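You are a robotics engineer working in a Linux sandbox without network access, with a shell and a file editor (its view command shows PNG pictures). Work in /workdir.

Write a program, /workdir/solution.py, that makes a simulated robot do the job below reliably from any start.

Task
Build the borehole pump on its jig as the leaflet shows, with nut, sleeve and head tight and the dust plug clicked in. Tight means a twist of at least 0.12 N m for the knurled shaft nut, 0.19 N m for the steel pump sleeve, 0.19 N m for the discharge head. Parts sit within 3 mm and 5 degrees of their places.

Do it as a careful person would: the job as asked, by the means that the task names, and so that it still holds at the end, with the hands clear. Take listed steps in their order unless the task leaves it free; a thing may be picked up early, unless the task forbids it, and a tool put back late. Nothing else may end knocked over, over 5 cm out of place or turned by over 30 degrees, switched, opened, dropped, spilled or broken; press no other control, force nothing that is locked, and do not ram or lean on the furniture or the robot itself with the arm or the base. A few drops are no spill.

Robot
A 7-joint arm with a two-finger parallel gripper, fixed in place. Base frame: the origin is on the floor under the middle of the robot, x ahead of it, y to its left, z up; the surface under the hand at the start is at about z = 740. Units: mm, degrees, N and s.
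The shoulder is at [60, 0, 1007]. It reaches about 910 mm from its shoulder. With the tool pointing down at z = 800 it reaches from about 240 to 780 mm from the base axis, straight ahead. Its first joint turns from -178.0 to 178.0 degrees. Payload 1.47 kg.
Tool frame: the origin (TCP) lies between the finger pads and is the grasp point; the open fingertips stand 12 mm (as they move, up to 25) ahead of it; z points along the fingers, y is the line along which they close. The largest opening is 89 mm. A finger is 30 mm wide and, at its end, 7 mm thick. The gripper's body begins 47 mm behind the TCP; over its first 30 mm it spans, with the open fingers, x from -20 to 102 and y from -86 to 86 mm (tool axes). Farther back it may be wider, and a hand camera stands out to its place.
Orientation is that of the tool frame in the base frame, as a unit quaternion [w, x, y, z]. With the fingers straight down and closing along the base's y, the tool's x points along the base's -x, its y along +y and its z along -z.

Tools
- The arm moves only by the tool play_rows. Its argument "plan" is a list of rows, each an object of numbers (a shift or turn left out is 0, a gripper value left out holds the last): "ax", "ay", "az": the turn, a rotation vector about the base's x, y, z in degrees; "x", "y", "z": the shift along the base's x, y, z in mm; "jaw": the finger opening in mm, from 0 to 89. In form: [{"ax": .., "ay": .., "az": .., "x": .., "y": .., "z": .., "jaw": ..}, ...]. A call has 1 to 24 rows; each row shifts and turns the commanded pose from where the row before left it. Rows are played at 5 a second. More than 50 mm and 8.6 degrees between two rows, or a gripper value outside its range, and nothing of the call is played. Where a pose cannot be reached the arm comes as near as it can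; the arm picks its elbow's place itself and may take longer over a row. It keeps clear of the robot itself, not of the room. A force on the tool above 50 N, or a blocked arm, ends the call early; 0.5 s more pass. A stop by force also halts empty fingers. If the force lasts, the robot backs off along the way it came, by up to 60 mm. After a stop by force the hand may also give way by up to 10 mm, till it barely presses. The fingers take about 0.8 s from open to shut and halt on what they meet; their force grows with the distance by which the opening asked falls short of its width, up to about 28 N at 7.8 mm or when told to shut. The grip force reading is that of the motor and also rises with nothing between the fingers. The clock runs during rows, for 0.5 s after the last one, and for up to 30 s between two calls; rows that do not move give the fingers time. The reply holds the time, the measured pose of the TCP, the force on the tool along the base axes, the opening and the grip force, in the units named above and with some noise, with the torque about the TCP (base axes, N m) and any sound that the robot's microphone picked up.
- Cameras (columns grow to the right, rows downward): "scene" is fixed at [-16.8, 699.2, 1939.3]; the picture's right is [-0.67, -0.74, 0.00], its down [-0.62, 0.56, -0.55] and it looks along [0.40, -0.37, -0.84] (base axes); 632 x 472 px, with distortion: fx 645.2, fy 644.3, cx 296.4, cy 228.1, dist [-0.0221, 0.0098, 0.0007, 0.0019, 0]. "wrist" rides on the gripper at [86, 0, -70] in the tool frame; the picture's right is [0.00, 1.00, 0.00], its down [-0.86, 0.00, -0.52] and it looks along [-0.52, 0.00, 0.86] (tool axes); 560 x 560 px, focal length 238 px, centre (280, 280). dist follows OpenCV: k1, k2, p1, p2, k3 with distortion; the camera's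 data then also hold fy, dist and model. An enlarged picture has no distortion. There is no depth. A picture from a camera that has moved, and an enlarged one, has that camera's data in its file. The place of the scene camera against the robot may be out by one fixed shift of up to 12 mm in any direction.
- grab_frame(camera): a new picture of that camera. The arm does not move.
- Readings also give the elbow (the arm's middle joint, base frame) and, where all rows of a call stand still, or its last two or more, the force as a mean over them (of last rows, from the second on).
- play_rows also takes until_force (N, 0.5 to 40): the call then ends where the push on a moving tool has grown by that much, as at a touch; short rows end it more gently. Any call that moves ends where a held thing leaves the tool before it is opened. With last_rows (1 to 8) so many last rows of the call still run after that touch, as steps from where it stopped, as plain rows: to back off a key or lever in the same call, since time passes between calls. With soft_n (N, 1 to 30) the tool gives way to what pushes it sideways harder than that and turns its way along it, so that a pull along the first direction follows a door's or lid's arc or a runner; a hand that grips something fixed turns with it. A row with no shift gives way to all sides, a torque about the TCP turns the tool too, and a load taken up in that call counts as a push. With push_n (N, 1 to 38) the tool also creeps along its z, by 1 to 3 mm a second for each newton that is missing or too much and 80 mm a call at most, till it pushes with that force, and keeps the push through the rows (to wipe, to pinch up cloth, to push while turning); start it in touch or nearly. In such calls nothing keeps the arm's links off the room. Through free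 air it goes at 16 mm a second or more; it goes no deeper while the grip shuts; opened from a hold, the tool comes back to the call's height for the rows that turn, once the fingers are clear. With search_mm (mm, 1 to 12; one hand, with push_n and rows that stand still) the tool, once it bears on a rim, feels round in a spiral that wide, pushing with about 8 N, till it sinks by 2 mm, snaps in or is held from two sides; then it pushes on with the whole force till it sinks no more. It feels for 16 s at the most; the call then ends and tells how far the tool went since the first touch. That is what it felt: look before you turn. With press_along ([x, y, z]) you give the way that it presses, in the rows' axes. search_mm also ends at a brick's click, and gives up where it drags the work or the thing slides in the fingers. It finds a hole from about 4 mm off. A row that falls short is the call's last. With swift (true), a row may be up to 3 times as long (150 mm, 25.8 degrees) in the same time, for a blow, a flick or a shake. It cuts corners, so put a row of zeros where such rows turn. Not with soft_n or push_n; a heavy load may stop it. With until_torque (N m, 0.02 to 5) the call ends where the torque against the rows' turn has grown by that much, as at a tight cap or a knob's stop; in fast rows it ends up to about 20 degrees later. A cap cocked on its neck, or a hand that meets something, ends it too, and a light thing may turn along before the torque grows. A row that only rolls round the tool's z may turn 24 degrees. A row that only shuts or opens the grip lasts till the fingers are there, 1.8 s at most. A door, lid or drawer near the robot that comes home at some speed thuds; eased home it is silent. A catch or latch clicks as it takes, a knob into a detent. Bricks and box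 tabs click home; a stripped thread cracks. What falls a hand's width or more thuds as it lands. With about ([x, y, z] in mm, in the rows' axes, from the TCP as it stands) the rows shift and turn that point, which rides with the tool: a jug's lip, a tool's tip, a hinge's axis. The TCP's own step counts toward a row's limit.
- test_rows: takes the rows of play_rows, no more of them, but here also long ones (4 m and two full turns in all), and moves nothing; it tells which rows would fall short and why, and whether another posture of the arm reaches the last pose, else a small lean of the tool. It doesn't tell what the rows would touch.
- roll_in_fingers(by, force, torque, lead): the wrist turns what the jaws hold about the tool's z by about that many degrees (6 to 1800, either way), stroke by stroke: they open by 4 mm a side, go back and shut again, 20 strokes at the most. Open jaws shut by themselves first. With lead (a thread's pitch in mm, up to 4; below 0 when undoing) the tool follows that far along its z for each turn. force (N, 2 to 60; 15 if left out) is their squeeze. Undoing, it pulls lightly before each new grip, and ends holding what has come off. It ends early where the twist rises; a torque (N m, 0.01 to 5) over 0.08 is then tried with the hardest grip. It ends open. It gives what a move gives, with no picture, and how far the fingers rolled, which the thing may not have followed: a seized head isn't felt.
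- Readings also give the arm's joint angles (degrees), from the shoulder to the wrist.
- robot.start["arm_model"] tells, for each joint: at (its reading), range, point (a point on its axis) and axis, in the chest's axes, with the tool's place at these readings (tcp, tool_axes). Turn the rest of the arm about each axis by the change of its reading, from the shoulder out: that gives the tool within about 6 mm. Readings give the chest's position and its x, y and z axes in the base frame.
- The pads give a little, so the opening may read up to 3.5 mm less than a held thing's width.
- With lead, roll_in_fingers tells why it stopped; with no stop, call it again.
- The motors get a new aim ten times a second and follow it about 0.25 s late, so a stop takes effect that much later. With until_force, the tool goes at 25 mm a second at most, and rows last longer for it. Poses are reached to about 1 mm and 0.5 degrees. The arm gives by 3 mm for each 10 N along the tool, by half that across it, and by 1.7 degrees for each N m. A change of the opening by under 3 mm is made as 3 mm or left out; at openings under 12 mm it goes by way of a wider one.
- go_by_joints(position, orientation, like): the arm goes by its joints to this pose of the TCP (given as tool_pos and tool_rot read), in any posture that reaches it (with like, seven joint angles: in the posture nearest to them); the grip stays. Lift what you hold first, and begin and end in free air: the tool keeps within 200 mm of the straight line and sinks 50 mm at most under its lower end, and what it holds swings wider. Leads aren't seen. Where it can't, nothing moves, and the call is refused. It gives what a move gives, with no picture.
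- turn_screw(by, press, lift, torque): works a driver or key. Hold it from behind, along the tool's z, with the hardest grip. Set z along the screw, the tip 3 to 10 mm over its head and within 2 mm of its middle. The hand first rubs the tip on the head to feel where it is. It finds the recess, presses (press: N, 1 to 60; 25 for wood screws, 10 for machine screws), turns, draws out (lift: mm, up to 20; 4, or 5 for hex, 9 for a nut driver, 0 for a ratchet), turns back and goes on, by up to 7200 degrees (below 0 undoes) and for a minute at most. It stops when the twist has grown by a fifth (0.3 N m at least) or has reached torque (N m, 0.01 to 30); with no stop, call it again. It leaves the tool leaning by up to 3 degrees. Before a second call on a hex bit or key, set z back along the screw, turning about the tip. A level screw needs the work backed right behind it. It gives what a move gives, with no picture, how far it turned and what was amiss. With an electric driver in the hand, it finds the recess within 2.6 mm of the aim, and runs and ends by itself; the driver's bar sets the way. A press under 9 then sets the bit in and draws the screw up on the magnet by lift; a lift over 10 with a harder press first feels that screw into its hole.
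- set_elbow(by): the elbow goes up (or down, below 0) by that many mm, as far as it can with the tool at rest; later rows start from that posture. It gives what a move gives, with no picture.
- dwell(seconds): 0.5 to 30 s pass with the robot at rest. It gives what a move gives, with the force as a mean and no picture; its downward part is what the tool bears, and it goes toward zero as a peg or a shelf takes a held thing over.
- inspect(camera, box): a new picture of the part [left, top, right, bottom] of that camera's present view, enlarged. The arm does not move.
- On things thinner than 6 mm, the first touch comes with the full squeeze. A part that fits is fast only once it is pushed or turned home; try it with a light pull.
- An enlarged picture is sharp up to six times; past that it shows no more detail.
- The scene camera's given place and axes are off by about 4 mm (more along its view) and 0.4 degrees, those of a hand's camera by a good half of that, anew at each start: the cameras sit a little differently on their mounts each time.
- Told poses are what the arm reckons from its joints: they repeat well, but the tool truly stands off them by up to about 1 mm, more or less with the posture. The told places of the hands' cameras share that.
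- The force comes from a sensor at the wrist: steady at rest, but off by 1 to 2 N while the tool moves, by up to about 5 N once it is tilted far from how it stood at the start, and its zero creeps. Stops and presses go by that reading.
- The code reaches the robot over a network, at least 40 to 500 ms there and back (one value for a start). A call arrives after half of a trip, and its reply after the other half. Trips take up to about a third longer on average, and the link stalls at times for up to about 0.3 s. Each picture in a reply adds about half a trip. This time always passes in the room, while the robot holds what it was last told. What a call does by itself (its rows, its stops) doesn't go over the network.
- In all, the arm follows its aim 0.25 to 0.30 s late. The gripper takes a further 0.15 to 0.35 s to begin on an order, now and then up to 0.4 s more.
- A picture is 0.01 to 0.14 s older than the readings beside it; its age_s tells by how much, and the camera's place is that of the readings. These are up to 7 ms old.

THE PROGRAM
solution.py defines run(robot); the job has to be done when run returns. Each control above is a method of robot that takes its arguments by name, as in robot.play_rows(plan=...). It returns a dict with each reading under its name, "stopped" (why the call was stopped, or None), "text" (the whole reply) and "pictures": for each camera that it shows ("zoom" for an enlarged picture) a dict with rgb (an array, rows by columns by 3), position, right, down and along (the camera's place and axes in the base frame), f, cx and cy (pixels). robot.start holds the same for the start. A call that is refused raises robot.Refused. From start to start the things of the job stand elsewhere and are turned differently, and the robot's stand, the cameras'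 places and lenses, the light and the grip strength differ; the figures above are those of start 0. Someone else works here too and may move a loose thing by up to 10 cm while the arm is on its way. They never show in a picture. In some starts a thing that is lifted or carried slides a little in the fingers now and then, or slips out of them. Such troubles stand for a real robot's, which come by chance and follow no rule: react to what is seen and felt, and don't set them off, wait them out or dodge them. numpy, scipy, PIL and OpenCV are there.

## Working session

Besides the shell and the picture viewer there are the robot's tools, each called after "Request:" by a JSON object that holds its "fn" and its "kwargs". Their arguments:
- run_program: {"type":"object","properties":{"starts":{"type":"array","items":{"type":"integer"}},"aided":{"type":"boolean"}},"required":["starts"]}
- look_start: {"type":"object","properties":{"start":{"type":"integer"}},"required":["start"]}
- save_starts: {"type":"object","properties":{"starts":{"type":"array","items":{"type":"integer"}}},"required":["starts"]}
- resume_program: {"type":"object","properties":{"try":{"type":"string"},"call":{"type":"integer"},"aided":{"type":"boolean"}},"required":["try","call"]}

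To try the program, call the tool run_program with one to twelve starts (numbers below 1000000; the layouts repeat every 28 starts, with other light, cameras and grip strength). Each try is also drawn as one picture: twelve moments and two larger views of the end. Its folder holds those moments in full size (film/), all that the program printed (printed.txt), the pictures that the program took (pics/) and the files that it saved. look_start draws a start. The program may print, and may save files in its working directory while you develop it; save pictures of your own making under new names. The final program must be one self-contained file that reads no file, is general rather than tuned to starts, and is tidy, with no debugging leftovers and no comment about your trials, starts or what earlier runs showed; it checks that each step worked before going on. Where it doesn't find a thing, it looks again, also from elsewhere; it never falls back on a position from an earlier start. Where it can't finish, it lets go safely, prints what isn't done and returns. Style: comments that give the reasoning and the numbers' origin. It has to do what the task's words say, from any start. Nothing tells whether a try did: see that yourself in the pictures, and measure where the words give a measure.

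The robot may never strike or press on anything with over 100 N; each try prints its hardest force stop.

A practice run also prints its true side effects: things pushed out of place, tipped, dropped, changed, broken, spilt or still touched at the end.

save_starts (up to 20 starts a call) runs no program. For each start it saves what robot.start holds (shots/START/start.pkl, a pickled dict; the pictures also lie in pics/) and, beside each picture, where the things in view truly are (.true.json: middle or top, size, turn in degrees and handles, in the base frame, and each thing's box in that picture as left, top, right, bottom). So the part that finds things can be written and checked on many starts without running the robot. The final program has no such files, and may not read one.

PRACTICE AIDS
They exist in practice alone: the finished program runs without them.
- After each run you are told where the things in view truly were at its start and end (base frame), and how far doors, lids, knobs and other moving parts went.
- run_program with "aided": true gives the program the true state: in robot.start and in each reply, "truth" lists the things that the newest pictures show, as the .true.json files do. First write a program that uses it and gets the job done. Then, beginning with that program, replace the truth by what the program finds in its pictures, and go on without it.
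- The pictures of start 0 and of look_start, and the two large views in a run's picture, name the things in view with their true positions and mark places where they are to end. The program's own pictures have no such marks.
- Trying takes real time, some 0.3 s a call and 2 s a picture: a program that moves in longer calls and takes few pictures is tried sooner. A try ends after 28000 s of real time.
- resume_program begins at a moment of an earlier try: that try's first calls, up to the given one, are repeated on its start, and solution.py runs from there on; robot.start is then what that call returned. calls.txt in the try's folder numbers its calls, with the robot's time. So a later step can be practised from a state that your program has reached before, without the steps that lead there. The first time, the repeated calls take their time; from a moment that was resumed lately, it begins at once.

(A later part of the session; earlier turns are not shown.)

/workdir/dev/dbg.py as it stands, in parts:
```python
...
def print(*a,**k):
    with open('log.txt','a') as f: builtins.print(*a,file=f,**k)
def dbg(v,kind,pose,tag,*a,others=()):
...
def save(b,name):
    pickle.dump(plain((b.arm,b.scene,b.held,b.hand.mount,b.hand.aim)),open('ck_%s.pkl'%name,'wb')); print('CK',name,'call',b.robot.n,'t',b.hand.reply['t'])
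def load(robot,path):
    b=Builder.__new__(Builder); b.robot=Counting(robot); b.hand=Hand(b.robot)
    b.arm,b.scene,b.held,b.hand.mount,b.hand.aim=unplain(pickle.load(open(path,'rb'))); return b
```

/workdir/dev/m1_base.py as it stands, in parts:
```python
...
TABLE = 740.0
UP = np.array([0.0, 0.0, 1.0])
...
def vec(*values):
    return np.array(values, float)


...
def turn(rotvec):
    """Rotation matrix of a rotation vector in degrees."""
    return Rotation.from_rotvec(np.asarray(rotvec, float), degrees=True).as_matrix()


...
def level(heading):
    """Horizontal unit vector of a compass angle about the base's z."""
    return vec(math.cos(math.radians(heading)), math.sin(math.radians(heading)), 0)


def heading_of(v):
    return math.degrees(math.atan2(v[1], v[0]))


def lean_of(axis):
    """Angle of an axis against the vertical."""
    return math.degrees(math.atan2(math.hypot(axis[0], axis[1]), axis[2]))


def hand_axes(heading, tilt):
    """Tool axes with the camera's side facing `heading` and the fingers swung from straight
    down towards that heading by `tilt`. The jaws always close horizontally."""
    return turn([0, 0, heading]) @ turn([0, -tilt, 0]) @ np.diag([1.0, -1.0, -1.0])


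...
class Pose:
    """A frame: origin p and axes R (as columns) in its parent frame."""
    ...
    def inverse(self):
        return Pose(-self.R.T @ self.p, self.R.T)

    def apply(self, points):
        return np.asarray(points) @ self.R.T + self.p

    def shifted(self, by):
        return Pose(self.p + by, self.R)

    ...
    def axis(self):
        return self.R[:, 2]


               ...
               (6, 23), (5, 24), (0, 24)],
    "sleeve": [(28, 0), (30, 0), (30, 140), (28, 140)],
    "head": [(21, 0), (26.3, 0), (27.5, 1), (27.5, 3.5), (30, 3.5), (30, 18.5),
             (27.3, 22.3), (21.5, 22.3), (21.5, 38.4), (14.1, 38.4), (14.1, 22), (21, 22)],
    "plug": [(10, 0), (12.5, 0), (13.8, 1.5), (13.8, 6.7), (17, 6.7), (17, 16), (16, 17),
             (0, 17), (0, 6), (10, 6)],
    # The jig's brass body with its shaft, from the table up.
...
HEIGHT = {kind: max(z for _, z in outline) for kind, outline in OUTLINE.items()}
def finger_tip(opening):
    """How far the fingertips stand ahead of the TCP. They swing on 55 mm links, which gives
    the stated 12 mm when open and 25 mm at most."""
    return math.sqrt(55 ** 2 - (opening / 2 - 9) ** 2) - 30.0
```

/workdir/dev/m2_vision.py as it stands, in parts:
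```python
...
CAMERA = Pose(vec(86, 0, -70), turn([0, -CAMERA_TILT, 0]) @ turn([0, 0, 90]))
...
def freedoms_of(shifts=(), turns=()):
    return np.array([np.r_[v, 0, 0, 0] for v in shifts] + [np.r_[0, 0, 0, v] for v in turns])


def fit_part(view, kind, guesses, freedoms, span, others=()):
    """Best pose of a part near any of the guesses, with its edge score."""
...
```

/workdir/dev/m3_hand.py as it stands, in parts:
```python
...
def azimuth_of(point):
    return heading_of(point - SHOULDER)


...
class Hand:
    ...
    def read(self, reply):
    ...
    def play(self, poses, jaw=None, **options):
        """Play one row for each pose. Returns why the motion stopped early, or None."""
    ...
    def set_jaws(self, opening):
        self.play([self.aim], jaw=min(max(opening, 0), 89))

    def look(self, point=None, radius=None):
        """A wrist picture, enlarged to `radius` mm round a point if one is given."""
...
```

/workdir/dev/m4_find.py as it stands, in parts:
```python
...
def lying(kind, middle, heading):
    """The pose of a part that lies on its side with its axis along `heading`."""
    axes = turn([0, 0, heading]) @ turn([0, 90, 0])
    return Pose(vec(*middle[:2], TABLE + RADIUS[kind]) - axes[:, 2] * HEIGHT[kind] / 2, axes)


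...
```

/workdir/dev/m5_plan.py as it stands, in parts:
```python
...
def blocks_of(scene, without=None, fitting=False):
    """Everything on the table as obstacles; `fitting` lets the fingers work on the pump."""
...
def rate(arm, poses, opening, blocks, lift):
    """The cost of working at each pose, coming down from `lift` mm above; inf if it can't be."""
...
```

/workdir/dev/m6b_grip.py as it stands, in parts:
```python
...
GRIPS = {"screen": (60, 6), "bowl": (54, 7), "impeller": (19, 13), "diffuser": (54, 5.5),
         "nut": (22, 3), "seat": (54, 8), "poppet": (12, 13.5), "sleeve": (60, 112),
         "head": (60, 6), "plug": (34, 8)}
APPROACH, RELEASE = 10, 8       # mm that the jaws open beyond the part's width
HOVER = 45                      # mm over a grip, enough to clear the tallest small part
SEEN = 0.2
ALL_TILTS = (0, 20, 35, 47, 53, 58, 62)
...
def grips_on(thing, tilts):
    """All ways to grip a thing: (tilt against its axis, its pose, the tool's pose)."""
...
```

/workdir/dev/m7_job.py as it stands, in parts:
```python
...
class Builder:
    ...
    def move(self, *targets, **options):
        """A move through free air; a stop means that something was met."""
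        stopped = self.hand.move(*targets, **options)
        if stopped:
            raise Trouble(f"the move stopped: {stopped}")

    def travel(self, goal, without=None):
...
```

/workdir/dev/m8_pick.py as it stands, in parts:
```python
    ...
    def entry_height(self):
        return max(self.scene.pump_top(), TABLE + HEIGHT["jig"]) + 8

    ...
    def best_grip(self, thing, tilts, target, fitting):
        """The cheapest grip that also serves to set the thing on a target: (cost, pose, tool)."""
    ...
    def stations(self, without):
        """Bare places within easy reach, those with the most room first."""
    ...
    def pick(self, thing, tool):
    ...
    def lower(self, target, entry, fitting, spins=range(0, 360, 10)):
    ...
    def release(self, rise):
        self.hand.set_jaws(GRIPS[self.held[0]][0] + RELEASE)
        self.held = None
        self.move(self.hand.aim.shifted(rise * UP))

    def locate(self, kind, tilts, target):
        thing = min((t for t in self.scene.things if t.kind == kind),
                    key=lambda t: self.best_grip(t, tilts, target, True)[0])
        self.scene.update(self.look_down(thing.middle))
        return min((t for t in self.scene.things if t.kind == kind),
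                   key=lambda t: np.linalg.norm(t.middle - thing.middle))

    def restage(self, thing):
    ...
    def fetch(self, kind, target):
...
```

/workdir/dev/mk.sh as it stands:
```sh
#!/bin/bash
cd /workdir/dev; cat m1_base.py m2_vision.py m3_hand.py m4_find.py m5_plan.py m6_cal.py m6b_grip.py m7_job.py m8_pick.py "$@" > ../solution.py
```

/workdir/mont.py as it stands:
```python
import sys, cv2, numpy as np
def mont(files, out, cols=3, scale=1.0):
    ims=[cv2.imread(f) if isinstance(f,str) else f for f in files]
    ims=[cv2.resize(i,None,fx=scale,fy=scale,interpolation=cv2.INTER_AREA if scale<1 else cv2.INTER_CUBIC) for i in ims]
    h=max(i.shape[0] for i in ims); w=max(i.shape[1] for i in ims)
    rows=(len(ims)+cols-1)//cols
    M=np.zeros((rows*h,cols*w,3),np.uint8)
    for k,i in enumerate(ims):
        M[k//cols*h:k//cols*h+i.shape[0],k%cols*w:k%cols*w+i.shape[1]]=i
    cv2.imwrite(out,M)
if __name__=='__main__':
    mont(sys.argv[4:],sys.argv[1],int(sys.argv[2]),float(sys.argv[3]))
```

View /tmp/a.png

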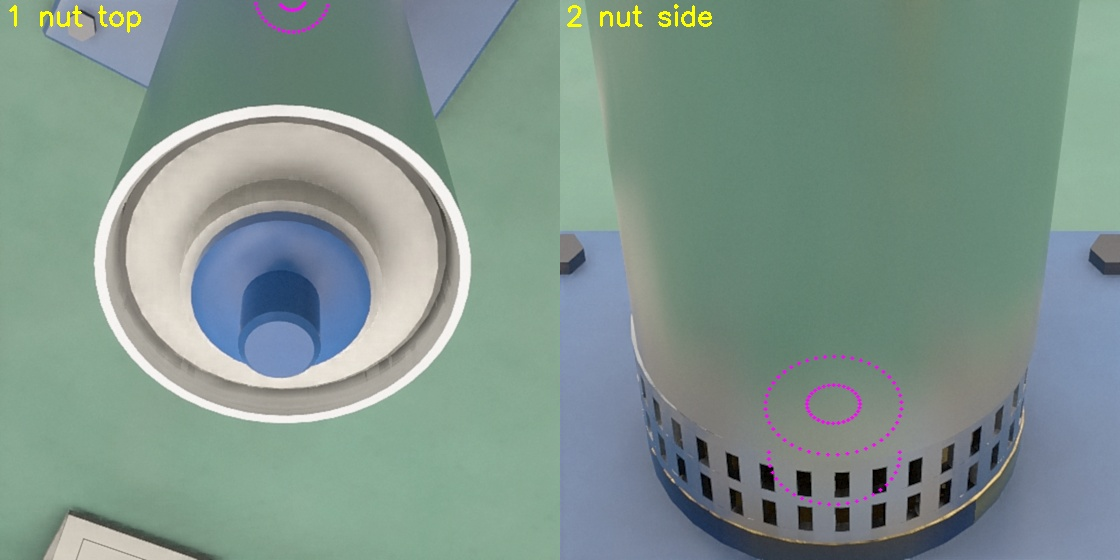

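```bash
cd /workdir/dev && sed -i 's/"sleeve": \[(28, 0), (30, 0), (30, 140), (28, 140)\]/"sleeve": [(28, 0), (30, 0), (30, 134), (28, 134)]/; s/(17, 6.7), (17, 16), (16, 17),/(17, 6.7), (17, 15.3), (16, 16.3),/; s/(0, 17), (0, 6), (10, 6)/(0, 16.3), (0, 6), (10, 6)/' m1_base.py && sed -i 's/"sleeve": (60, 112)/"sleeve": (60, 106)/' m6b_grip.py && cat > p6.py <<'EOF'
FLIP=True
def tru(h,name):
    T=h.reply.get('truth',[]); T=T if isinstance(T,list) else T['things']
    return [(t['centre'],t['yaw'],t['tilt'],t['foot_top_z']) for t in T if name in t['name']]
def run(robot):
    b=load(robot,'/workdir/runs/020_start28/ck_sleeve.pkl'); sc=b.scene; h=b.hand; J=sc.jig
    target=Pose(vec(*J.p[:2],TABLE+38),J.R)
    th=b.locate('sleeve',(0,),target)
    station=b.stations(th)[0]
    cost,pose,tool=b.best_grip(th,ALL_TILTS,station,False)
    # look at both ends
    for s in (1,-1):
        end=th.middle+s*67*pose.axis
        try:
            R=hand_axes(heading_of(-s*pose.axis)+0,60); c=end+s*pose.axis*150+70*UP
            b.travel(Pose(c-R@CAMERA.p,R)); dbg(h.look(end,38),'nut',J,'end %d'%s)
        except Trouble as t: print(t)
    b.restage(th)
    if FLIP:
        # side grip high, roll the wrist half a turn, set down again
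        axes=hand_axes(azimuth_of(th.pose.p),90); tool=Pose(th.pose.p+69*UP-axes@vec(0,0,12),axes)
        b.pick(th,tool); up=h.aim.shifted(150*UP); b.move(up)
        sgn=1 if h.joints[6]<0 else -1
        h.play([Pose(up.p,up.R@turn([0,0,sgn*a])) for a in np.arange(1,25)*7.5]); print(h.joints)
        dbg(h.look(),'nut',J,'flip'); print(tru(h,'sleeve'))
EOF
./mk.sh dbg.py p6.py; grep -n "" ../runs/020_start28/calls.txt | sed -n '446,449p'
```

```text
446:446 751.7 s play_rows
447:447 751.8 s inspect
448:448 753.0 s play_rows
449:449 754.4 s go_by_joints
```

```bash
cd /workdir/dev && python3 - <<'EOF'
s=open('p6.py').read()
s=s[:s.index('    if FLIP:')]+'''    save(b,'stand')
    cost, th.pose, tool = b.best_grip(th, (0,), target, True); b.pick(th,tool)
    b.lower(target,b.entry_height(),True); save(b,'low'); print(tru(h,'sleeve'))
    for i in range(3):
        h.play([Pose(h.aim.p,h.aim.R@turn([0,0,a])) for a in (20,40,60)],push_n=3); h.aim=h.pose
        h.look(); print((h.pose*b.held[1]).p,h.force,h.reply['wrist_torque'],h.joints[6],tru(h,'sleeve'))
'''
open('p6.py','w').write(s)
EOF
./mk.sh dbg.py p6.py
```

```text
(no output)
```

Request:
{"fn": "resume_program", "kwargs": {"try": "020_start28", "call": 447, "aided": true}}

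```text
start 28: the program ran to its end; ended at 823 s after 52 calls; force stops 2, the hardest at 50 N; side effects: bh sleeve is still touched; picture: runs/022_start28/film.png
truly, at the start (base frame, mm): suction screen middle [641.0, -86.0, 749.0], turned 12.0 degrees; stage bowl middle [539.0, 143.0, 749.0], turned 110.0 degrees; stage impeller middle [651.0, 136.0, 752.0], turned 145.0 degrees; stage diffuser middle [536.0, 293.0, 747.0], turned -172.0 degrees; stage bowl middle [679.0, 2.0, 749.0], turned 63.0 degrees; stage impeller middle [397.0, 104.0, 752.0], turned 120.0 degrees; stage diffuser middle [508.0, -16.0, 747.0], turned 105.0 degrees; stage bowl middle [741.0, 195.0, 749.0], turned 15.0 degrees; stage impeller middle [615.0, 410.0, 752.0], turned 96.0 degrees; stage diffuser middle [628.0, 321.0, 747.0], turned -120.0 degrees; stage bowl middle [338.0, 415.0, 749.0], turned -48.0 degrees; stage impeller middle [473.0, 456.0, 752.0], turned 129.0 degrees; stage diffuser middle [724.0, 461.0, 747.0], turned 170.0 degrees; valve seat middle [456.0, -270.0, 755.0], turned -155.0 degrees; valve poppet middle [751.0, 51.0, 752.0], turned 150.0 degrees; knurled shaft nut middle [674.0, -247.0, 746.0], turned -115.0 degrees
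truly, at the end (base frame, mm): suction screen middle [596.0, 50.0, 763.0], turned 14.0 degrees; stage bowl middle [596.0, 49.0, 814.0], turned 109.0 degrees; stage diffuser middle [596.0, 50.0, 802.0], turned 157.0 degrees; stage bowl middle [595.0, 50.0, 864.0], turned 72.0 degrees; stage diffuser middle [595.0, 50.0, 852.0], turned 115.0 degrees; stage bowl middle [596.0, 50.0, 839.0], turned 45.0 degrees; stage diffuser middle [595.0, 49.0, 827.0], turned -120.0 degrees; stage bowl middle [595.0, 50.0, 789.0], turned 92.0 degrees; stage diffuser middle [595.0, 50.0, 877.0], turned 60.0 degrees; valve seat middle [596.0, 50.0, 894.0], turned -115.0 degrees; valve poppet middle [595.0, 50.0, 913.0], turned -180.0 degrees; steel pump sleeve middle [596.0, 50.0, 840.0], turned 93.0 degrees; discharge head middle [412.0, -88.0, 759.0], turned -42.0 degrees; red dust plug middle [630.0, -412.0, 748.0], turned -66.0 degrees; leaflet middle [919.0, 291.0, 873.0], turned -88.0 degrees
```

```bash
cd /workdir/runs/022* && cat log.txt | cut -c1-200; python3 ../../mont.py /tmp/a.png 2 1 d001.jpg d002.jpg
```

```text
the move stopped: stopped in row 5: the force on the tool passed its limit at 50 N (the readings are from after the stop); the commanded pose is now the measured one
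no free way
  restage [ 600.92 -144.94  740.  ] 6.779774900594394 35.53134776280419
  #1 sleeve sight 0.59 [-1.95  0.89  0.  ]
  #2 sleeve sight 0.53 [0.   0.13 0.  ]
  grip 60.0 27.3 [-0.5 -0.9 -0.9] [0.11 0.44 0.57]
  #3 sleeve held 0.66 [ 0.37  2.01 -0.15] [ 1.08 -0.32 -0.  ]
  seat True [-0.47 -0.55  0.8 ] [-0.9 -0.4 -4.4]
CK stand call 26 t 788.7
  #4 sleeve sight 0.51 [ 0.01 -2.17  0.  ]
  #5 sleeve sight 0.53 [0.02 0.17 0.  ]
  grip 60.0 27.9 [-0.8  0.  -0.7] [0.17 0.51 0.07]
  #6 sleeve held 0.61 [-0.26 -1.95 -0.09] [-0.34 -0.08  0.  ]
  seat False [ 0.37 -1.19 -4.79] [-0.9 -0.4 -4.2]
CK low call 46 t 819.5
[([595.0, 50.0, 840.0], -180.0, 180, [773.0, 907.0])]
[593.84  49.95 771.8 ] [-2.1 -1.4  2.6] [0.07, -0.03, -0.06] 152.9 [([596.0, 50.0, 839.0], 120.0, 180, [772.0, 906.0])]
[584.76  52.08 757.84] [-1.9 -2.4 -5. ] [0.0, -0.06, 0.0] 176.9 [([596.0, 50.0, 839.0], 93.0, 180, [772.0, 906.0])]
[584.76  51.98 758.34] [-2.5 -2.9 -5.2] [-0.06, -0.01, -0.02] 176.8 [([596.0, 50.0, 840.0], 93.0, 180, [773.0, 907.0])]
```

View /tmp/a.png

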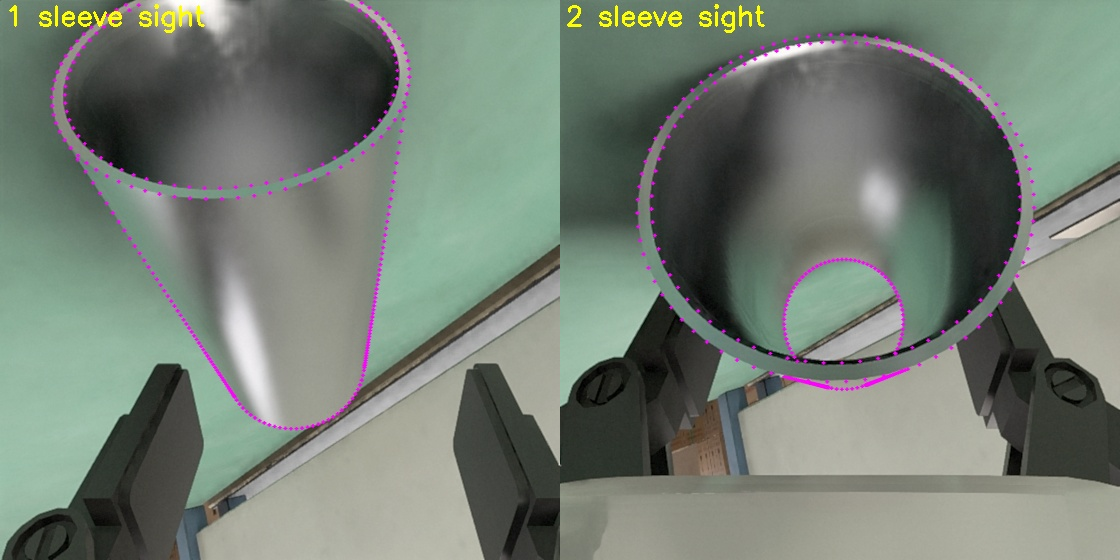

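```bash
cd /workdir/dev && cat > p6.py <<'EOF'
def tru(h,name):
    T=h.reply.get('truth',[]); T=T if isinstance(T,list) else T['things']
    return [(t['centre'],t['yaw'],t['tilt'],t['foot_top_z']) for t in T if name in t['name']]
def ends(b,th,tag):
    h=b.hand; top=th.pose.p+134*UP; R=hand_axes(azimuth_of(top),20); h.set_jaws(89)
    b.travel(Pose(top+vec(0,0,45)-level(azimuth_of(top))*30,R)); dbg(h.look(top-10*UP,36),'nut',b.scene.jig,tag); print(tru(h,'sleeve'))
def run(robot):
    b=load(robot,'/workdir/runs/022_start28/ck_stand.pkl'); sc=b.scene; h=b.hand; J=sc.jig
    target=Pose(vec(*J.p[:2],TABLE+38),J.R)
    th=[t for t in sc.things if t.kind=='sleeve'][0]; S=th.pose.p.copy()
    ends(b,th,'top is wrong')
    az=azimuth_of(S)-50
    axes=hand_axes(az,75); tool=Pose(S+67*UP-axes@vec(0,0,12),axes)
    b.pick(th,tool); held=b.held[1]
    # lay down: part x (towards fingers) points down
    best=None
    for hd in range(0,360,15):
        Lp=lying('sleeve',S,hd); Lp=Pose(Lp.p,Lp.R@turn([0,0,-heading_of((held.inverse().R[:,2]))]))
        c=rate(b.arm,[Lp*held.inverse()],68,blocks_of(sc),45)[0]
        if best is None or c<best[0]: best=(c,Lp)
    Lp=best[1]; T=Lp*held.inverse(); b.travel(T.shifted(30*UP)); h.move(T.shifted(-4*UP),stride=3,until_force=5); b.release(45)
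    th.pose=Lp; sc.things.append(th)
    ways=[w for w in grips_on(th,()) if w[1].axis@Lp.axis<0 and w[0]==70]
    c=rate(b.arm,[w[2] for w in ways],70,blocks_of(sc,th),45); w=ways[c.argmin()]; th.pose=w[1]
    b.pick(th,w[2]); th.pose=b.lower(Pose(S),TABLE+20,False); b.release(HOVER); sc.things.append(th)
    ends(b,th,'top is right'); save(b,'stand')
    cost, th.pose, tool = b.best_grip(th, (0,), target, True); b.pick(th,tool)
    b.lower(target,b.entry_height(),True); save(b,'low'); h.look(); print(tru(h,'sleeve'))
    for i in range(3):
        h.read(b.robot.roll_in_fingers(by=1800,lead=1.5,torque=0.3,force=20)); print(h.reply['text'].split('fingers rolled')[1],h.force,(h.pose*b.held[1]).p)
        st=h.reply['stopped']; h.look(); print(tru(h,'sleeve'))
        if st: break
    save(b,'tight')
EOF
./mk.sh dbg.py p6.py
```

```text
(no output)
```

Request:
{"fn": "resume_program", "kwargs": {"try": "022_start28", "call": 473, "aided": true}}

```text
start 28: the program crashed; ended at 825 s after 22 calls; force stops 1, the hardest at 50 N; side effects: none; picture: runs/023_start28/film.png
truly, at the start (base frame, mm): suction screen middle [641.0, -86.0, 749.0], turned 12.0 degrees; stage bowl middle [539.0, 143.0, 749.0], turned 110.0 degrees; stage impeller middle [651.0, 136.0, 752.0], turned 145.0 degrees; stage diffuser middle [536.0, 293.0, 747.0], turned -172.0 degrees; stage bowl middle [679.0, 2.0, 749.0], turned 63.0 degrees; stage impeller middle [397.0, 104.0, 752.0], turned 120.0 degrees; stage diffuser middle [508.0, -16.0, 747.0], turned 105.0 degrees; stage bowl middle [741.0, 195.0, 749.0], turned 15.0 degrees; stage impeller middle [615.0, 410.0, 752.0], turned 96.0 degrees; stage diffuser middle [628.0, 321.0, 747.0], turned -120.0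 degrees; stage bowl middle [338.0, 415.0, 749.0], turned -48.0 degrees; stage impeller middle [473.0, 456.0, 752.0], turned 129.0 degrees; stage diffuser middle [724.0, 461.0, 747.0], turned 170.0 degrees; valve seat middle [456.0, -270.0, 755.0], turned -155.0 degrees; valve poppet middle [751.0, 51.0, 752.0], turned 150.0 degrees; knurled shaft nut middle [674.0, -247.0, 746.0], turned -115.0 degrees
truly, at the end (base frame, mm): suction screen middle [595.0, 51.0, 763.0], turned 42.0 degrees; stage bowl middle [596.0, 49.0, 814.0], turned 109.0 degrees; stage diffuser middle [596.0, 50.0, 802.0], turned 157.0 degrees; stage bowl middle [595.0, 50.0, 864.0], turned 72.0 degrees; stage diffuser middle [595.0, 50.0, 852.0], turned 115.0 degrees; stage bowl middle [596.0, 50.0, 839.0], turned 45.0 degrees; stage diffuser middle [596.0, 49.0, 827.0], turned -120.0 degrees; stage bowl middle [596.0, 50.0, 789.0], turned 92.0 degrees; stage diffuser middle [596.0, 50.0, 877.0], turned 60.0 degrees; valve seat middle [596.0, 50.0, 894.0], turned -116.0 degrees; steel pump sleeve middle [601.0, -145.0, 770.0], turned -105.0 degrees; discharge head middle [412.0, -88.0, 759.0], turned -42.0 degrees; red dust plug middle [630.0, -412.0, 748.0], turned -66.0 degrees
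Traceback (most recent call last):
  File "solution.py", line 1280, in run
    b.pick(th,w[2]); th.pose=b.lower(Pose(S),TABLE+20,False); b.release(HOVER); sc.things.append(th)
    ~~~~~~^^^^^^^^^
  File "solution.py", line 1148, in pick
    self.travel(tool.shifted(HOVER * UP))
    ~~~~~~~~~~~^^^^^^^^^^^^^^^^^^^^^^^^^^
  File "solution.py", line 1036, in travel
    raise Trouble("no free way")
<run_path>.Trouble: no free way
```

```bash
cd /workdir/runs/023* && cat log.txt | cut -c1-200; python3 ../../mont.py /tmp/a.png 2 1 d001.jpg $(printf "d%03d.jpg" $(grep "top is right" log.txt | sed 's/.*#\([0-9]*\).*/\1/'))
```

```text
  #1 nut top is wrong
[([601.0, -147.0, 807.0], -90.0, 180, [740.0, 874.0])]
  #2 sleeve sight 0.55 [-0.87 -1.58  0.  ]
  #3 sleeve sight 0.49 [-0.15 -0.03  0.  ]
  grip 59.6 28.0 [-0.5 -0.3 -0.9] [0.25 0.62 0.49][ WARN:0@0.008] global loadsave.cpp:275 findDecoder imread_('d000.jpg'): can't open/read file: check file path/integrity
Traceback (most recent call last):
  File "/workdir/runs/023_start28/../../mont.py", line 12, in <module>
    mont(sys.argv[4:],sys.argv[1],int(sys.argv[2]),float(sys.argv[3]))
    ~~~~^^^^^^^^^^^^^^^^^^^^^^^^^^^^^^^^^^^^^^^^^^^^^^^^^^^^^^^^^^^^^^
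  File "/workdir/runs/023_start28/../../mont.py", line 4, in mont
    ims=[cv2.resize(i,None,fx=scale,fy=scale,interpolation=cv2.INTER_AREA if scale<1 else cv2.INTER_CUBIC) for i in ims]
         ~~~~~~~~~~^^^^^^^^^^^^^^^^^^^^^^^^^^^^^^^^^^^^^^^^^^^^^^^^^^^^^^^^^^^^^^^^^^^^^^^^^^^^^^^^^^^^^^^
cv2.error: OpenCV(4.12.0) /io/opencv/modules/imgproc/src/resize.cpp:4208: error: (-215:Assertion failed) !ssize.empty() in function 'resize'
```

View /tmp/a.png

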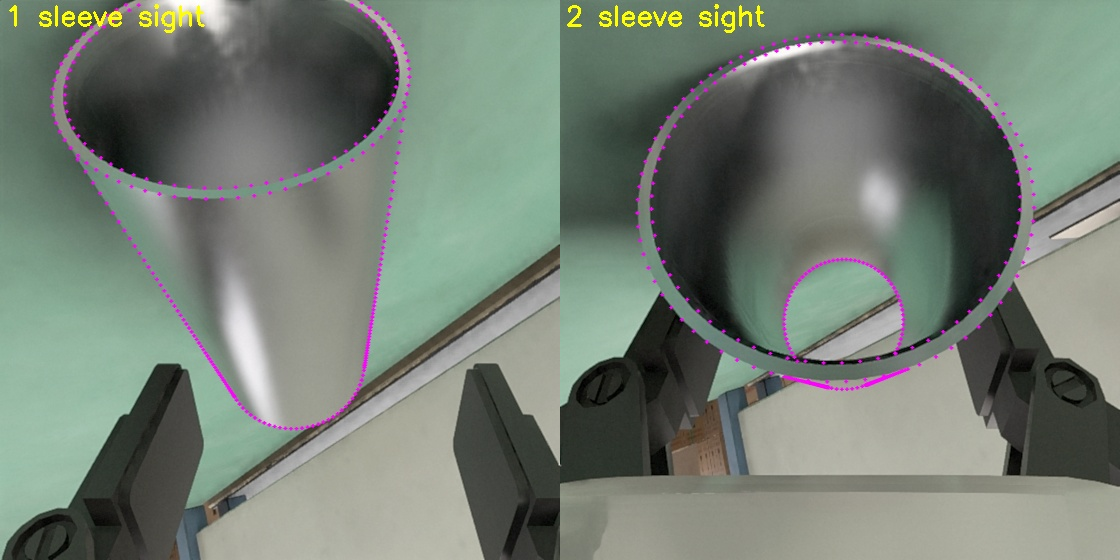

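```bash
cd /workdir/dev && sed -i 's/^HOVER = 45 /HOVER = 55 /' m6b_grip.py && sed -i 's/b.release(45)/b.release(60)/' p6.py && ./mk.sh dbg.py p6.py
```

```text
(no output)
```

Request:
{"fn": "resume_program", "kwargs": {"try": "022_start28", "call": 473, "aided": true}}

```text
start 28: the program crashed; ended at 808 s after 12 calls; force stops 0; side effects: bh bowl1 is still touched; picture: runs/024_start28/film.png
truly, at the start (base frame, mm): suction screen middle [641.0, -86.0, 749.0], turned 12.0 degrees; stage bowl middle [539.0, 143.0, 749.0], turned 110.0 degrees; stage impeller middle [651.0, 136.0, 752.0], turned 145.0 degrees; stage diffuser middle [536.0, 293.0, 747.0], turned -172.0 degrees; stage bowl middle [679.0, 2.0, 749.0], turned 63.0 degrees; stage impeller middle [397.0, 104.0, 752.0], turned 120.0 degrees; stage diffuser middle [508.0, -16.0, 747.0], turned 105.0 degrees; stage bowl middle [741.0, 195.0, 749.0], turned 15.0 degrees; stage impeller middle [615.0, 410.0, 752.0], turned 96.0 degrees; stage diffuser middle [628.0, 321.0, 747.0], turned -120.0 degrees; stage bowl middle [338.0, 415.0, 749.0], turned -48.0 degrees; stage impeller middle [473.0, 456.0, 752.0], turned 129.0 degrees; stage diffuser middle [724.0, 461.0, 747.0], turned 170.0 degrees; valve seat middle [456.0, -270.0, 755.0], turned -155.0 degrees; valve poppet middle [751.0, 51.0, 752.0], turned 150.0 degrees; knurled shaft nut middle [674.0, -247.0, 746.0], turned -115.0 degrees
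truly, at the end (base frame, mm): stage bowl middle [595.0, 50.0, 864.0], turned 72.0 degrees; stage diffuser middle [595.0, 50.0, 851.0], turned 115.0 degrees; stage bowl middle [596.0, 50.0, 839.0], turned 45.0 degrees; stage diffuser middle [596.0, 50.0, 876.0], turned 60.0 degrees; valve seat middle [596.0, 50.0, 894.0], turned -115.0 degrees; valve poppet middle [596.0, 50.0, 912.0], turned -180.0 degrees; steel pump sleeve middle [601.0, -147.0, 807.0], turned -90.0 degrees; discharge head middle [412.0, -88.0, 759.0], turned -42.0 degrees; red dust plug middle [630.0, -412.0, 748.0], turned -66.0 degrees
Traceback (most recent call last):
  File "solution.py", line 1269, in run
    b.pick(th,tool); held=b.held[1]
    ~~~~~~^^^^^^^^^
  File "solution.py", line 1151, in pick
    self.move(tool, stride=5, until_force=5)
    ~~~~~~~~~^^^^^^^^^^^^^^^^^^^^^^^^^^^^^^^
  File "solution.py", line 1030, in move
    raise Trouble(f"the move stopped: {stopped}")
<run_path>.Trouble: the move stopped: stopped in row 11: the force on the tool changed by as much as was asked; the commanded pose now lies on the row's line, as far along as the tool got
```

```bash
cd /workdir/runs/024* && cat log.txt | cut -c1-200; python3 ../../mont.py /tmp/a.png 2 1 d001.jpg $(printf "d%03d.jpg" $(grep "top is right" log.txt | sed 's/.*#\([0-9]*\).*/\1/'))
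```

```text
  #1 nut top is wrong
[([601.0, -147.0, 807.0], -90.0, 180, [740.0, 874.0])]
  #2 sleeve sight 0.53 [-1.14 -1.84  0.  ][ WARN:0@0.008] global loadsave.cpp:275 findDecoder imread_('d000.jpg'): can't open/read file: check file path/integrity
Traceback (most recent call last):
  File "/workdir/runs/024_start28/../../mont.py", line 12, in <module>
    mont(sys.argv[4:],sys.argv[1],int(sys.argv[2]),float(sys.argv[3]))
    ~~~~^^^^^^^^^^^^^^^^^^^^^^^^^^^^^^^^^^^^^^^^^^^^^^^^^^^^^^^^^^^^^^
  File "/workdir/runs/024_start28/../../mont.py", line 4, in mont
    ims=[cv2.resize(i,None,fx=scale,fy=scale,interpolation=cv2.INTER_AREA if scale<1 else cv2.INTER_CUBIC) for i in ims]
         ~~~~~~~~~~^^^^^^^^^^^^^^^^^^^^^^^^^^^^^^^^^^^^^^^^^^^^^^^^^^^^^^^^^^^^^^^^^^^^^^^^^^^^^^^^^^^^^^^
cv2.error: OpenCV(4.12.0) /io/opencv/modules/imgproc/src/resize.cpp:4208: error: (-215:Assertion failed) !ssize.empty() in function 'resize'
```

```bash
cd /workdir/dev && python3 - <<'EOF'
s=open('p6.py').read()
s=s.replace("""    az=azimuth_of(S)-50
    axes=hand_axes(az,75); tool=Pose(S+67*UP-axes@vec(0,0,12),axes)
""","""    tools=[Pose(S+67*UP-hand_axes(az,75)@vec(0,0,12),hand_axes(az,75)) for az in range(0,360,10)]
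    c=rate(b.arm,tools,70,blocks_of(sc,th),55); tool=tools[c.argmin()]; print(c)
""")
open('p6.py','w').write(s)
EOF
./mk.sh dbg.py p6.py
```

```text
(no output)
```

Request:
{"fn": "resume_program", "kwargs": {"try": "022_start28", "call": 473, "aided": true}}

```text
start 28: the program crashed; ended at 822 s after 22 calls; force stops 0; side effects: none; picture: runs/025_start28/film.png
truly, at the start (base frame, mm): suction screen middle [641.0, -86.0, 749.0], turned 12.0 degrees; stage bowl middle [539.0, 143.0, 749.0], turned 110.0 degrees; stage impeller middle [651.0, 136.0, 752.0], turned 145.0 degrees; stage diffuser middle [536.0, 293.0, 747.0], turned -172.0 degrees; stage bowl middle [679.0, 2.0, 749.0], turned 63.0 degrees; stage impeller middle [397.0, 104.0, 752.0], turned 120.0 degrees; stage diffuser middle [508.0, -16.0, 747.0], turned 105.0 degrees; stage bowl middle [741.0, 195.0, 749.0], turned 15.0 degrees; stage impeller middle [615.0, 410.0, 752.0], turned 96.0 degrees; stage diffuser middle [628.0, 321.0, 747.0], turned -120.0 degrees; stage bowl middle [338.0, 415.0, 749.0], turned -48.0 degrees; stage impeller middle [473.0, 456.0, 752.0], turned 129.0 degrees; stage diffuser middle [724.0, 461.0, 747.0], turned 170.0 degrees; valve seat middle [456.0, -270.0, 755.0], turned -155.0 degrees; valve poppet middle [751.0, 51.0, 752.0], turned 150.0 degrees; knurled shaft nut middle [674.0, -247.0, 746.0], turned -115.0 degrees
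truly, at the end (base frame, mm): suction screen middle [595.0, 51.0, 763.0], turned 42.0 degrees; stage bowl middle [596.0, 49.0, 814.0], turned 109.0 degrees; stage diffuser middle [596.0, 50.0, 802.0], turned 157.0 degrees; stage bowl middle [595.0, 50.0, 864.0], turned 72.0 degrees; stage diffuser middle [595.0, 50.0, 852.0], turned 115.0 degrees; stage bowl middle [596.0, 50.0, 839.0], turned 45.0 degrees; stage diffuser middle [595.0, 49.0, 827.0], turned -120.0 degrees; stage bowl middle [595.0, 50.0, 789.0], turned 92.0 degrees; stage diffuser middle [595.0, 50.0, 877.0], turned 60.0 degrees; valve seat middle [595.0, 50.0, 894.0], turned -115.0 degrees; steel pump sleeve middle [601.0, -146.0, 770.0], turned -105.0 degrees; discharge head middle [412.0, -88.0, 759.0], turned -42.0 degrees; red dust plug middle [630.0, -412.0, 748.0], turned -66.0 degrees
Traceback (most recent call last):
  File "solution.py", line 1280, in run
    b.pick(th,w[2]); th.pose=b.lower(Pose(S),TABLE+20,False); b.release(HOVER); sc.things.append(th)
    ~~~~~~^^^^^^^^^
  File "solution.py", line 1148, in pick
    self.travel(tool.shifted(HOVER * UP))
    ~~~~~~~~~~~^^^^^^^^^^^^^^^^^^^^^^^^^^
  File "solution.py", line 1036, in travel
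    raise Trouble("no free way")
<run_path>.Trouble: no free way
```

```bash
cd /workdir/runs/025* && cat log.txt | cut -c1-200; python3 ../../mont.py /tmp/a.png 2 1 d001.jpg $(printf "d%03d.jpg" $(grep "top is right" log.txt | sed 's/.*#\([0-9]*\).*/\1/')) 2>/dev/null
```

```text
  #1 nut top is wrong
[([601.0, -147.0, 807.0], -90.0, 180, [740.0, 874.0])]
[  inf   inf  5.94  5.08  4.4   3.89  3.59  3.51  3.74  4.49   inf   inf   inf   inf   inf   inf   inf   inf   inf   inf   inf   inf   inf   inf   inf   inf   inf   inf
   inf   inf 14.29  5.94   inf   inf   inf   inf]
  #2 sleeve sight 0.59 [-1.24 -2.44  0.  ]
  #3 sleeve sight 0.55 [0.29 0.04 0.  ]
  grip 60.0 28.1 [-1.4 -0.5 -0.8] [ 0.19 -0.03  0.19]
```

```bash
cd /workdir/dev && python3 - <<'EOF'
s=open('p6.py').read()
s=s.replace("""        if best is None""","""        T=Lp*held.inverse(); c+=rate(b.arm,[Pose(S+turn([0,0,180])@(T.p-S),turn([0,0,180])@T.R)],68,blocks_of(sc),45)[0]
        if best is None""").replace("; print(c)","")
open('p6.py','w').write(s)
EOF
./mk.sh dbg.py p6.py
```

```text
(no output)
```

Request:
{"fn": "resume_program", "kwargs": {"try": "022_start28", "call": 473, "aided": true}}

```text
start 28: the program ran to its end; ended at 979 s after 72 calls; force stops 0; side effects: none; picture: runs/026_start28/film.png
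truly, at the start (base frame, mm): suction screen middle [641.0, -86.0, 749.0], turned 12.0 degrees; stage bowl middle [539.0, 143.0, 749.0], turned 110.0 degrees; stage impeller middle [651.0, 136.0, 752.0], turned 145.0 degrees; stage diffuser middle [536.0, 293.0, 747.0], turned -172.0 degrees; stage bowl middle [679.0, 2.0, 749.0], turned 63.0 degrees; stage impeller middle [397.0, 104.0, 752.0], turned 120.0 degrees; stage diffuser middle [508.0, -16.0, 747.0], turned 105.0 degrees; stage bowl middle [741.0, 195.0, 749.0], turned 15.0 degrees; stage impeller middle [615.0, 410.0, 752.0], turned 96.0 degrees; stage diffuser middle [628.0, 321.0, 747.0], turned -120.0 degrees; stage bowl middle [338.0, 415.0, 749.0], turned -48.0 degrees; stage impeller middle [473.0, 456.0, 752.0], turned 129.0 degrees; stage diffuser middle [724.0, 461.0, 747.0], turned 170.0 degrees; valve seat middle [456.0, -270.0, 755.0], turned -155.0 degrees; valve poppet middle [751.0, 51.0, 752.0], turned 150.0 degrees; knurled shaft nut middle [674.0, -247.0, 746.0], turned -115.0 degrees
truly, at the end (base frame, mm): suction screen middle [595.0, 51.0, 763.0], turned 42.0 degrees; stage bowl middle [596.0, 50.0, 814.0], turned 109.0 degrees; stage diffuser middle [595.0, 50.0, 802.0], turned 157.0 degrees; stage bowl middle [595.0, 50.0, 864.0], turned 72.0 degrees; stage diffuser middle [595.0, 50.0, 852.0], turned 115.0 degrees; stage bowl middle [596.0, 50.0, 839.0], turned 45.0 degrees; stage diffuser middle [595.0, 50.0, 827.0], turned -120.0 degrees; stage bowl middle [595.0, 50.0, 789.0], turned 92.0 degrees; stage diffuser middle [595.0, 50.0, 877.0], turned 60.0 degrees; valve seat middle [595.0, 50.0, 894.0], turned -115.0 degrees; valve poppet middle [595.0, 50.0, 913.0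], turned -180.0 degrees; steel pump sleeve middle [595.0, 50.0, 839.0], turned 165.0 degrees; discharge head middle [412.0, -88.0, 759.0], turned -42.0 degrees; red dust plug middle [630.0, -412.0, 748.0], turned -66.0 degrees; leaflet middle [919.0, 291.0, 873.0], turned -88.0 degrees
```

```bash
cd /workdir/runs/026* && cat log.txt | cut -c1-200; python3 ../../mont.py /tmp/a.png 2 1 d001.jpg $(printf "d%03d.jpg" $(grep "top is right" log.txt | sed 's/.*#\([0-9]*\).*/\1/')) 2>/dev/null
```

```text
  #1 nut top is wrong
[([601.0, -147.0, 807.0], -90.0, 180, [740.0, 874.0])]
  #2 sleeve sight 0.59 [-1.18 -2.39  0.  ]
  #3 sleeve sight 0.49 [ 0.29 -0.08  0.  ]
  grip 60.0 27.6 [-1.1 -0.8 -0.6] [ 0.03  0.02 -0.21]
  #4 sleeve sight 0.46 [ 0.34 -1.18 -0.8 ]
  #5 sleeve sight 0.5 [-0.28 -0.18  0.76]
  grip 60.0 27.6 [-0.7  0.  -0.5] [ 0.31  0.07 -0.27]
  #6 sleeve held 0.59 [-0.88 -1.04 -0.97] [-0.07  0.17  0.  ]
  seat True [ 0.1  -0.1   0.36] [-0.8 -0.2 -3.6]
  #7 nut top is right
[([602.0, -144.0, 807.0], -121.0, 0, [740.0, 874.0])]
CK stand call 48 t 856.7
  #8 sleeve sight 0.51 [1.35 0.28 0.  ]
  #9 sleeve sight 0.52 [-0.13  0.12  0.  ]
  grip 60.0 27.3 [-0.8  0.2 -0.6] [ 0.23  0.46 -0.23]
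  #10 sleeve held 0.61 [-0.1  -0.9  -0.05] [ 0.12 -0.12 -0.  ]
  seat True [ 0.17 -0.84 -0.84] [-1.2 -0.9 -3.7]
CK low call 67 t 884.5
[([595.0, 50.0, 844.0], 160.0, 0, [777.0, 911.0])]
: 791.0
strokes: 6 [-0.9 -0.1 -0.7] [593.62  50.56 774.66]
[([595.0, 50.0, 841.0], 88.0, 0, [774.0, 907.0])]
: 284.0
strokes: 4
stopped: the twist at the wrist rose to the torque asked for [-0.9 -0.5 -0.6] [595.06  49.96 773.45]
[([595.0, 50.0, 839.0], 165.0, 0, [773.0, 906.0])]
CK tight call 72 t 979.4
```

View /tmp/a.png

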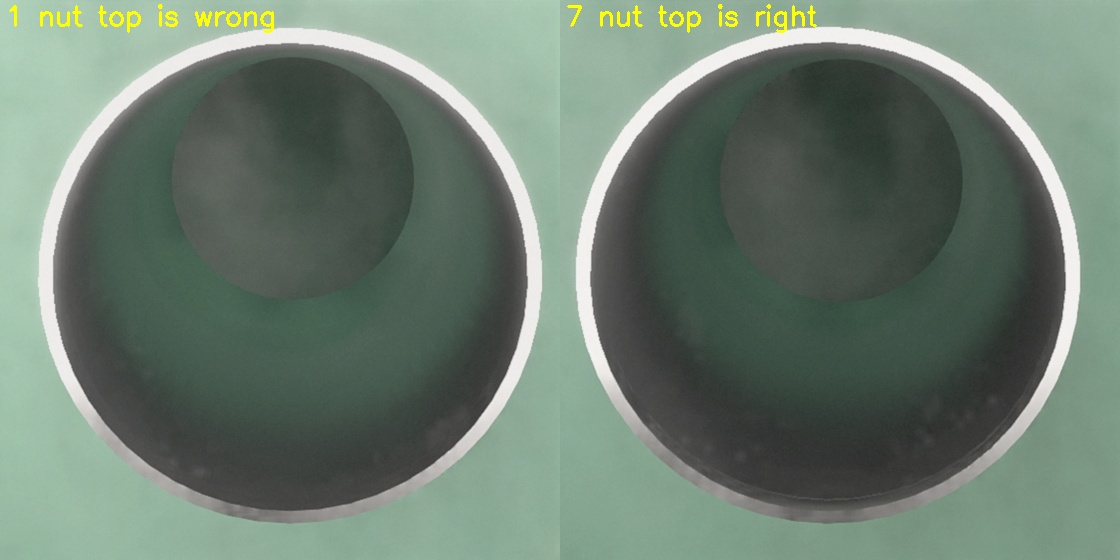

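```bash
cd /workdir/runs && python3 - <<'EOF'
import cv2,sys
sys.path.insert(0,'/workdir'); from mont import mont
f=['022_start28/d003.jpg','022_start28/d005.jpg','026_start28/d006.jpg','026_start28/d009.jpg']
cl=cv2.createCLAHE(4,(4,4))
ims=[cv2.cvtColor(cl.apply(cv2.imread(x,0)),cv2.COLOR_GRAY2BGR) for x in f]
ims=[ims[0][:300],ims[1][260:],ims[2][:300],ims[3][260:]]
mont(ims,'/tmp/a.png',2,1)
EOF
```

```text
(no output)
```

View /tmp/a.png

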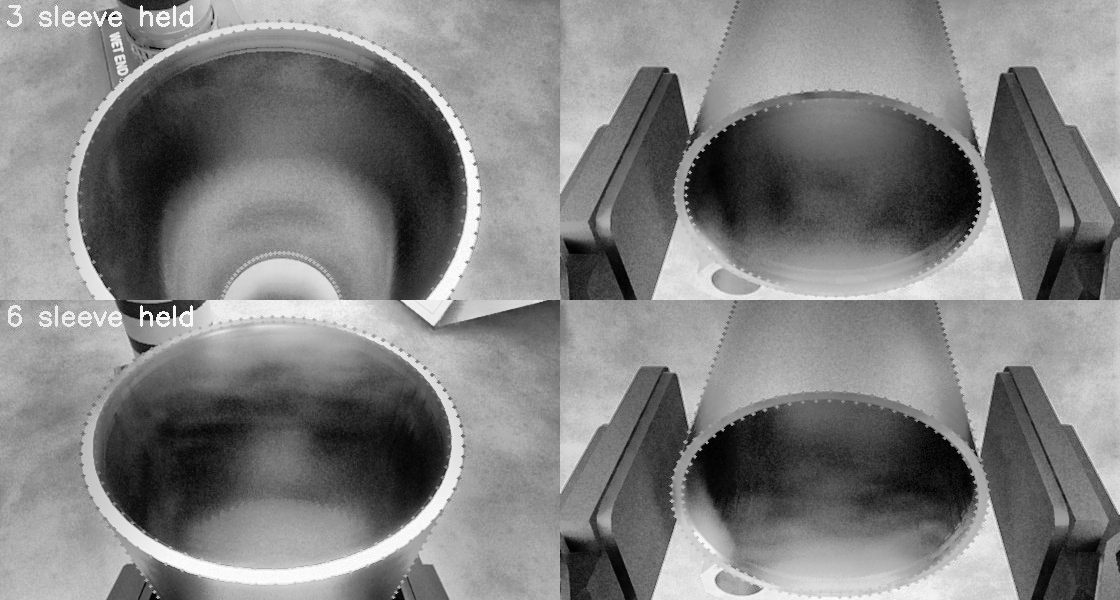

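```bash
cd /workdir/dev && cat > p6.py <<'EOF'
def tru(h,name):
    T=h.reply.get('truth',[]); T=T if isinstance(T,list) else T['things']
    return [(t['centre'],t['yaw'],t['tilt'],t['foot_top_z']) for t in T if name in t['name']]
def run(robot):
    b=load(robot,'/workdir/runs/026_start28/ck_tight.pkl'); sc=b.scene; h=b.hand; J=sc.jig; h.aim=h.pose; b.held=None
    b.move(h.aim.shifted(70*UP)); sc.fitted.append(('sleeve',Pose(vec(*J.p[:2],772))))
    def check(kind,target,r=40):
        v=h.look(target.p+HEIGHT[kind]*UP*.8,r)
        p,s=fit_part(v,kind,[target,target.shifted(3.5*UP)],freedoms_of(shifts=np.eye(3)*2,turns=np.eye(3)[:2]*2),3)
        dbg(v,kind,p,'placed',s,p.p-target.p,lean_of(p.axis),tru(h,kind))
    check('sleeve',sc.fitted[-1][1],70)
    target=Pose(vec(*J.p[:2],905),J.R)
    b.fetch('head',target); b.lower(target,b.entry_height(),True); h.look(); print(tru(h,'head'))
    for i in range(3):
        h.read(b.robot.roll_in_fingers(by=1800,lead=1.5,torque=0.3,force=20)); print(h.reply['text'].split('fingers rolled')[1],h.force,(h.pose*b.held[1]).p)
        st=h.reply['stopped']; h.look(); print(tru(h,'head'))
        if st: break
    h.aim=h.pose; b.held=None; b.move(h.aim.shifted(45*UP)); target=Pose(vec(*J.p[:2],902)); check('head',target); sc.fitted.append(('head',target))
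    target=Pose(vec(*J.p[:2],937),J.R)
    b.fetch('plug',target); b.lower(target,b.entry_height(),True); h.look(); print(tru(h,'plug')); save(b,'plug')
    b.release(35); check('plug',target.shifted(-3*UP),30); h.set_jaws(0)
    top=Pose(vec(*J.p[:2],962+finger_tip(0)),hand_axes(heading_of(h.aim.R[:,0]),0)); b.move(top.shifted(10*UP),top)
    h.move(top.shifted(-20*UP),stride=1.5,until_force=3); print(h.pose.p[2]-finger_tip(0),h.force)
    for i in range(12):
        h.move(h.aim.shifted(-1*UP)); print(h.pose.p[2]-finger_tip(0),h.force[2],[l for l in h.reply['text'].split('\n') if 'sound' in l.lower() or 'click' in l], {k:v for k,v in h.reply.items() if 'sound' in k})
        if h.force[2]>30: break
    b.move(h.aim.shifted(35*UP)); h.set_jaws(60); check('plug',target.shifted(-3*UP),30)
EOF
./mk.sh dbg.py p6.py
```

```text
(no output)
```

Request:
{"fn": "resume_program", "kwargs": {"try": "026_start28", "call": 545, "aided": true}}

```text
start 28: the program ran to its end; ended at 1113 s after 71 calls; force stops 0; side effects: none; picture: runs/027_start28/film.png
truly, at the start (base frame, mm): suction screen middle [641.0, -86.0, 749.0], turned 12.0 degrees; stage bowl middle [539.0, 143.0, 749.0], turned 110.0 degrees; stage impeller middle [651.0, 136.0, 752.0], turned 145.0 degrees; stage diffuser middle [536.0, 293.0, 747.0], turned -172.0 degrees; stage bowl middle [679.0, 2.0, 749.0], turned 63.0 degrees; stage impeller middle [397.0, 104.0, 752.0], turned 120.0 degrees; stage diffuser middle [508.0, -16.0, 747.0], turned 105.0 degrees; stage bowl middle [741.0, 195.0, 749.0], turned 15.0 degrees; stage impeller middle [615.0, 410.0, 752.0], turned 96.0 degrees; stage diffuser middle [628.0, 321.0, 747.0], turned -120.0 degrees; stage bowl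 middle [338.0, 415.0, 749.0], turned -48.0 degrees; stage impeller middle [473.0, 456.0, 752.0], turned 129.0 degrees; stage diffuser middle [724.0, 461.0, 747.0], turned 170.0 degrees; valve seat middle [456.0, -270.0, 755.0], turned -155.0 degrees; valve poppet middle [751.0, 51.0, 752.0], turned 150.0 degrees; knurled shaft nut middle [674.0, -247.0, 746.0], turned -115.0 degrees
truly, at the end (base frame, mm): suction screen middle [595.0, 51.0, 763.0], turned 42.0 degrees; steel pump sleeve middle [595.0, 50.0, 839.0], turned 162.0 degrees; discharge head middle [595.0, 50.0, 922.0], turned -22.0 degrees; red dust plug middle [595.0, 50.0, 944.0], turned -16.0 degrees; leaflet middle [919.0, 291.0, 873.0], turned -88.0 degrees
```

```bash
cd /workdir/runs/027* && cat log.txt | cut -c1-200; python3 ../../mont.py /tmp/a.png 4 .55 d001.jpg d004.jpg d005.jpg d010.jpg 2>/dev/null
```

```text
  #1 sleeve placed 0.52 [ 1.05 -0.69  0.93] 0.17 [([595.0, 50.0, 839.0], 165.0, 0, [773.0, 906.0])]
  pick [411.58 -89.17 740.  ] 2.2983255132008678 0.0
  #2 head sight 0.46 [0.38 0.55 0.  ]
  #3 head sight 0.53 [-0.04 -0.15  0.  ]
  grip 60.0 27.1 [-1.2  0.   2.3] [0.14 0.12 0.77]
  #4 head held 0.49 [-0.24 -0.52 -0.44] [-0.01 -0.27 -0.  ]
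  seat True [0.17 0.17 0.26] [-0.9 -0.4 -3.2]
[([595.0, 50.0, 925.0], -22.0, 0, [906.0, 944.0])]
: 703.0
strokes: 7
stopped: the twist at the wrist rose to the torque asked for [-1.1 -0.4 -0.7] [594.28  49.85 903.36]
[([595.0, 50.0, 922.0], -22.0, 0, [903.0, 941.0])]
  #5 head placed 0.53 [ 0.1   0.15 -0.14] 0.04 [([595.0, 50.0, 922.0], -22.0, 0, [903.0, 941.0])]
  pick [ 630.41 -412.69  740.  ] 1.5585412287714004 0.0
  #6 plug sight 0.6 [ 0.4  -0.27  0.  ]
  #7 plug sight 0.63 [0.12 0.08 0.  ]
  grip 34.0 27.8 [-1.2 -0.5 -0.5] [-0.01  0.26  0.08]
  #8 plug held 0.6 [-0.13 -0.45 -0.06] [ 0.02 -0.48 -0.  ]
  seat True [ 0.87  0.32 -0.86] [-0.1 -0.3  0.3]
[([595.0, 50.0, 944.0], -16.0, 1, [936.0, 952.0])]
CK plug call 50 t 1094.3
  #9 plug placed 0.53 [0.77 0.17 2.45] 0.33 [([595.0, 50.0, 944.0], -16.0, 0, [936.0, 952.0])]
951.9413601349979 [-1.1 -0.5 -0.1]
951.8413601349979 1.3 [] {}
951.8413601349979 3.1 [] {}
951.7413601349979 4.4 [] {}
951.7413601349979 5.8 [] {}
951.7413601349979 6.7 [] {}
951.6413601349979 8.2 [] {}
951.7413601349979 9.5 [] {}
951.7413601349979 11.1 [] {}
951.6413601349979 12.6 [] {}
951.6413601349979 14.1 [] {}
951.5413601349978 15.5 [] {}
951.4413601349979 16.8 [] {}
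  #10 plug placed 0.53 [0.41 0.26 2.22] 0.29 [([595.0, 50.0, 944.0], -16.0, 0, [936.0, 952.0])]
```

```bash
cd /workdir/dev && python3 - <<'EOF'
s=open('p6.py').read()
a=s.index("    b=load"); c=s.index("    def check"); d=s.index("    check('sleeve'"); e=s.index("    b.release(35)")
s=s[:a]+"    b=load(robot,'/workdir/runs/027_start28/ck_plug.pkl'); sc=b.scene; h=b.hand; J=sc.jig; target=Pose(vec(*J.p[:2],937),J.R)\n"+s[c:d]+s[e:]
a=s.index("    for i in range(12)"); e=s.index("    b.move(h.aim.shifted(35*UP)); h.set")
s=s[:a]+"""    for n in (18,22,26,30,34):
        h.play([h.aim]*10,push_n=n); h.aim=h.pose; print(n,h.pose.p[2]-finger_tip(0),h.force[2],h.reply['text'].split('chest axes')[1][55:],[k for k in h.reply if k not in robot.start])
"""+s[e:]
open('p6.py','w').write(s)
EOF
./mk.sh dbg.py p6.py
```

```text
(no output)
```

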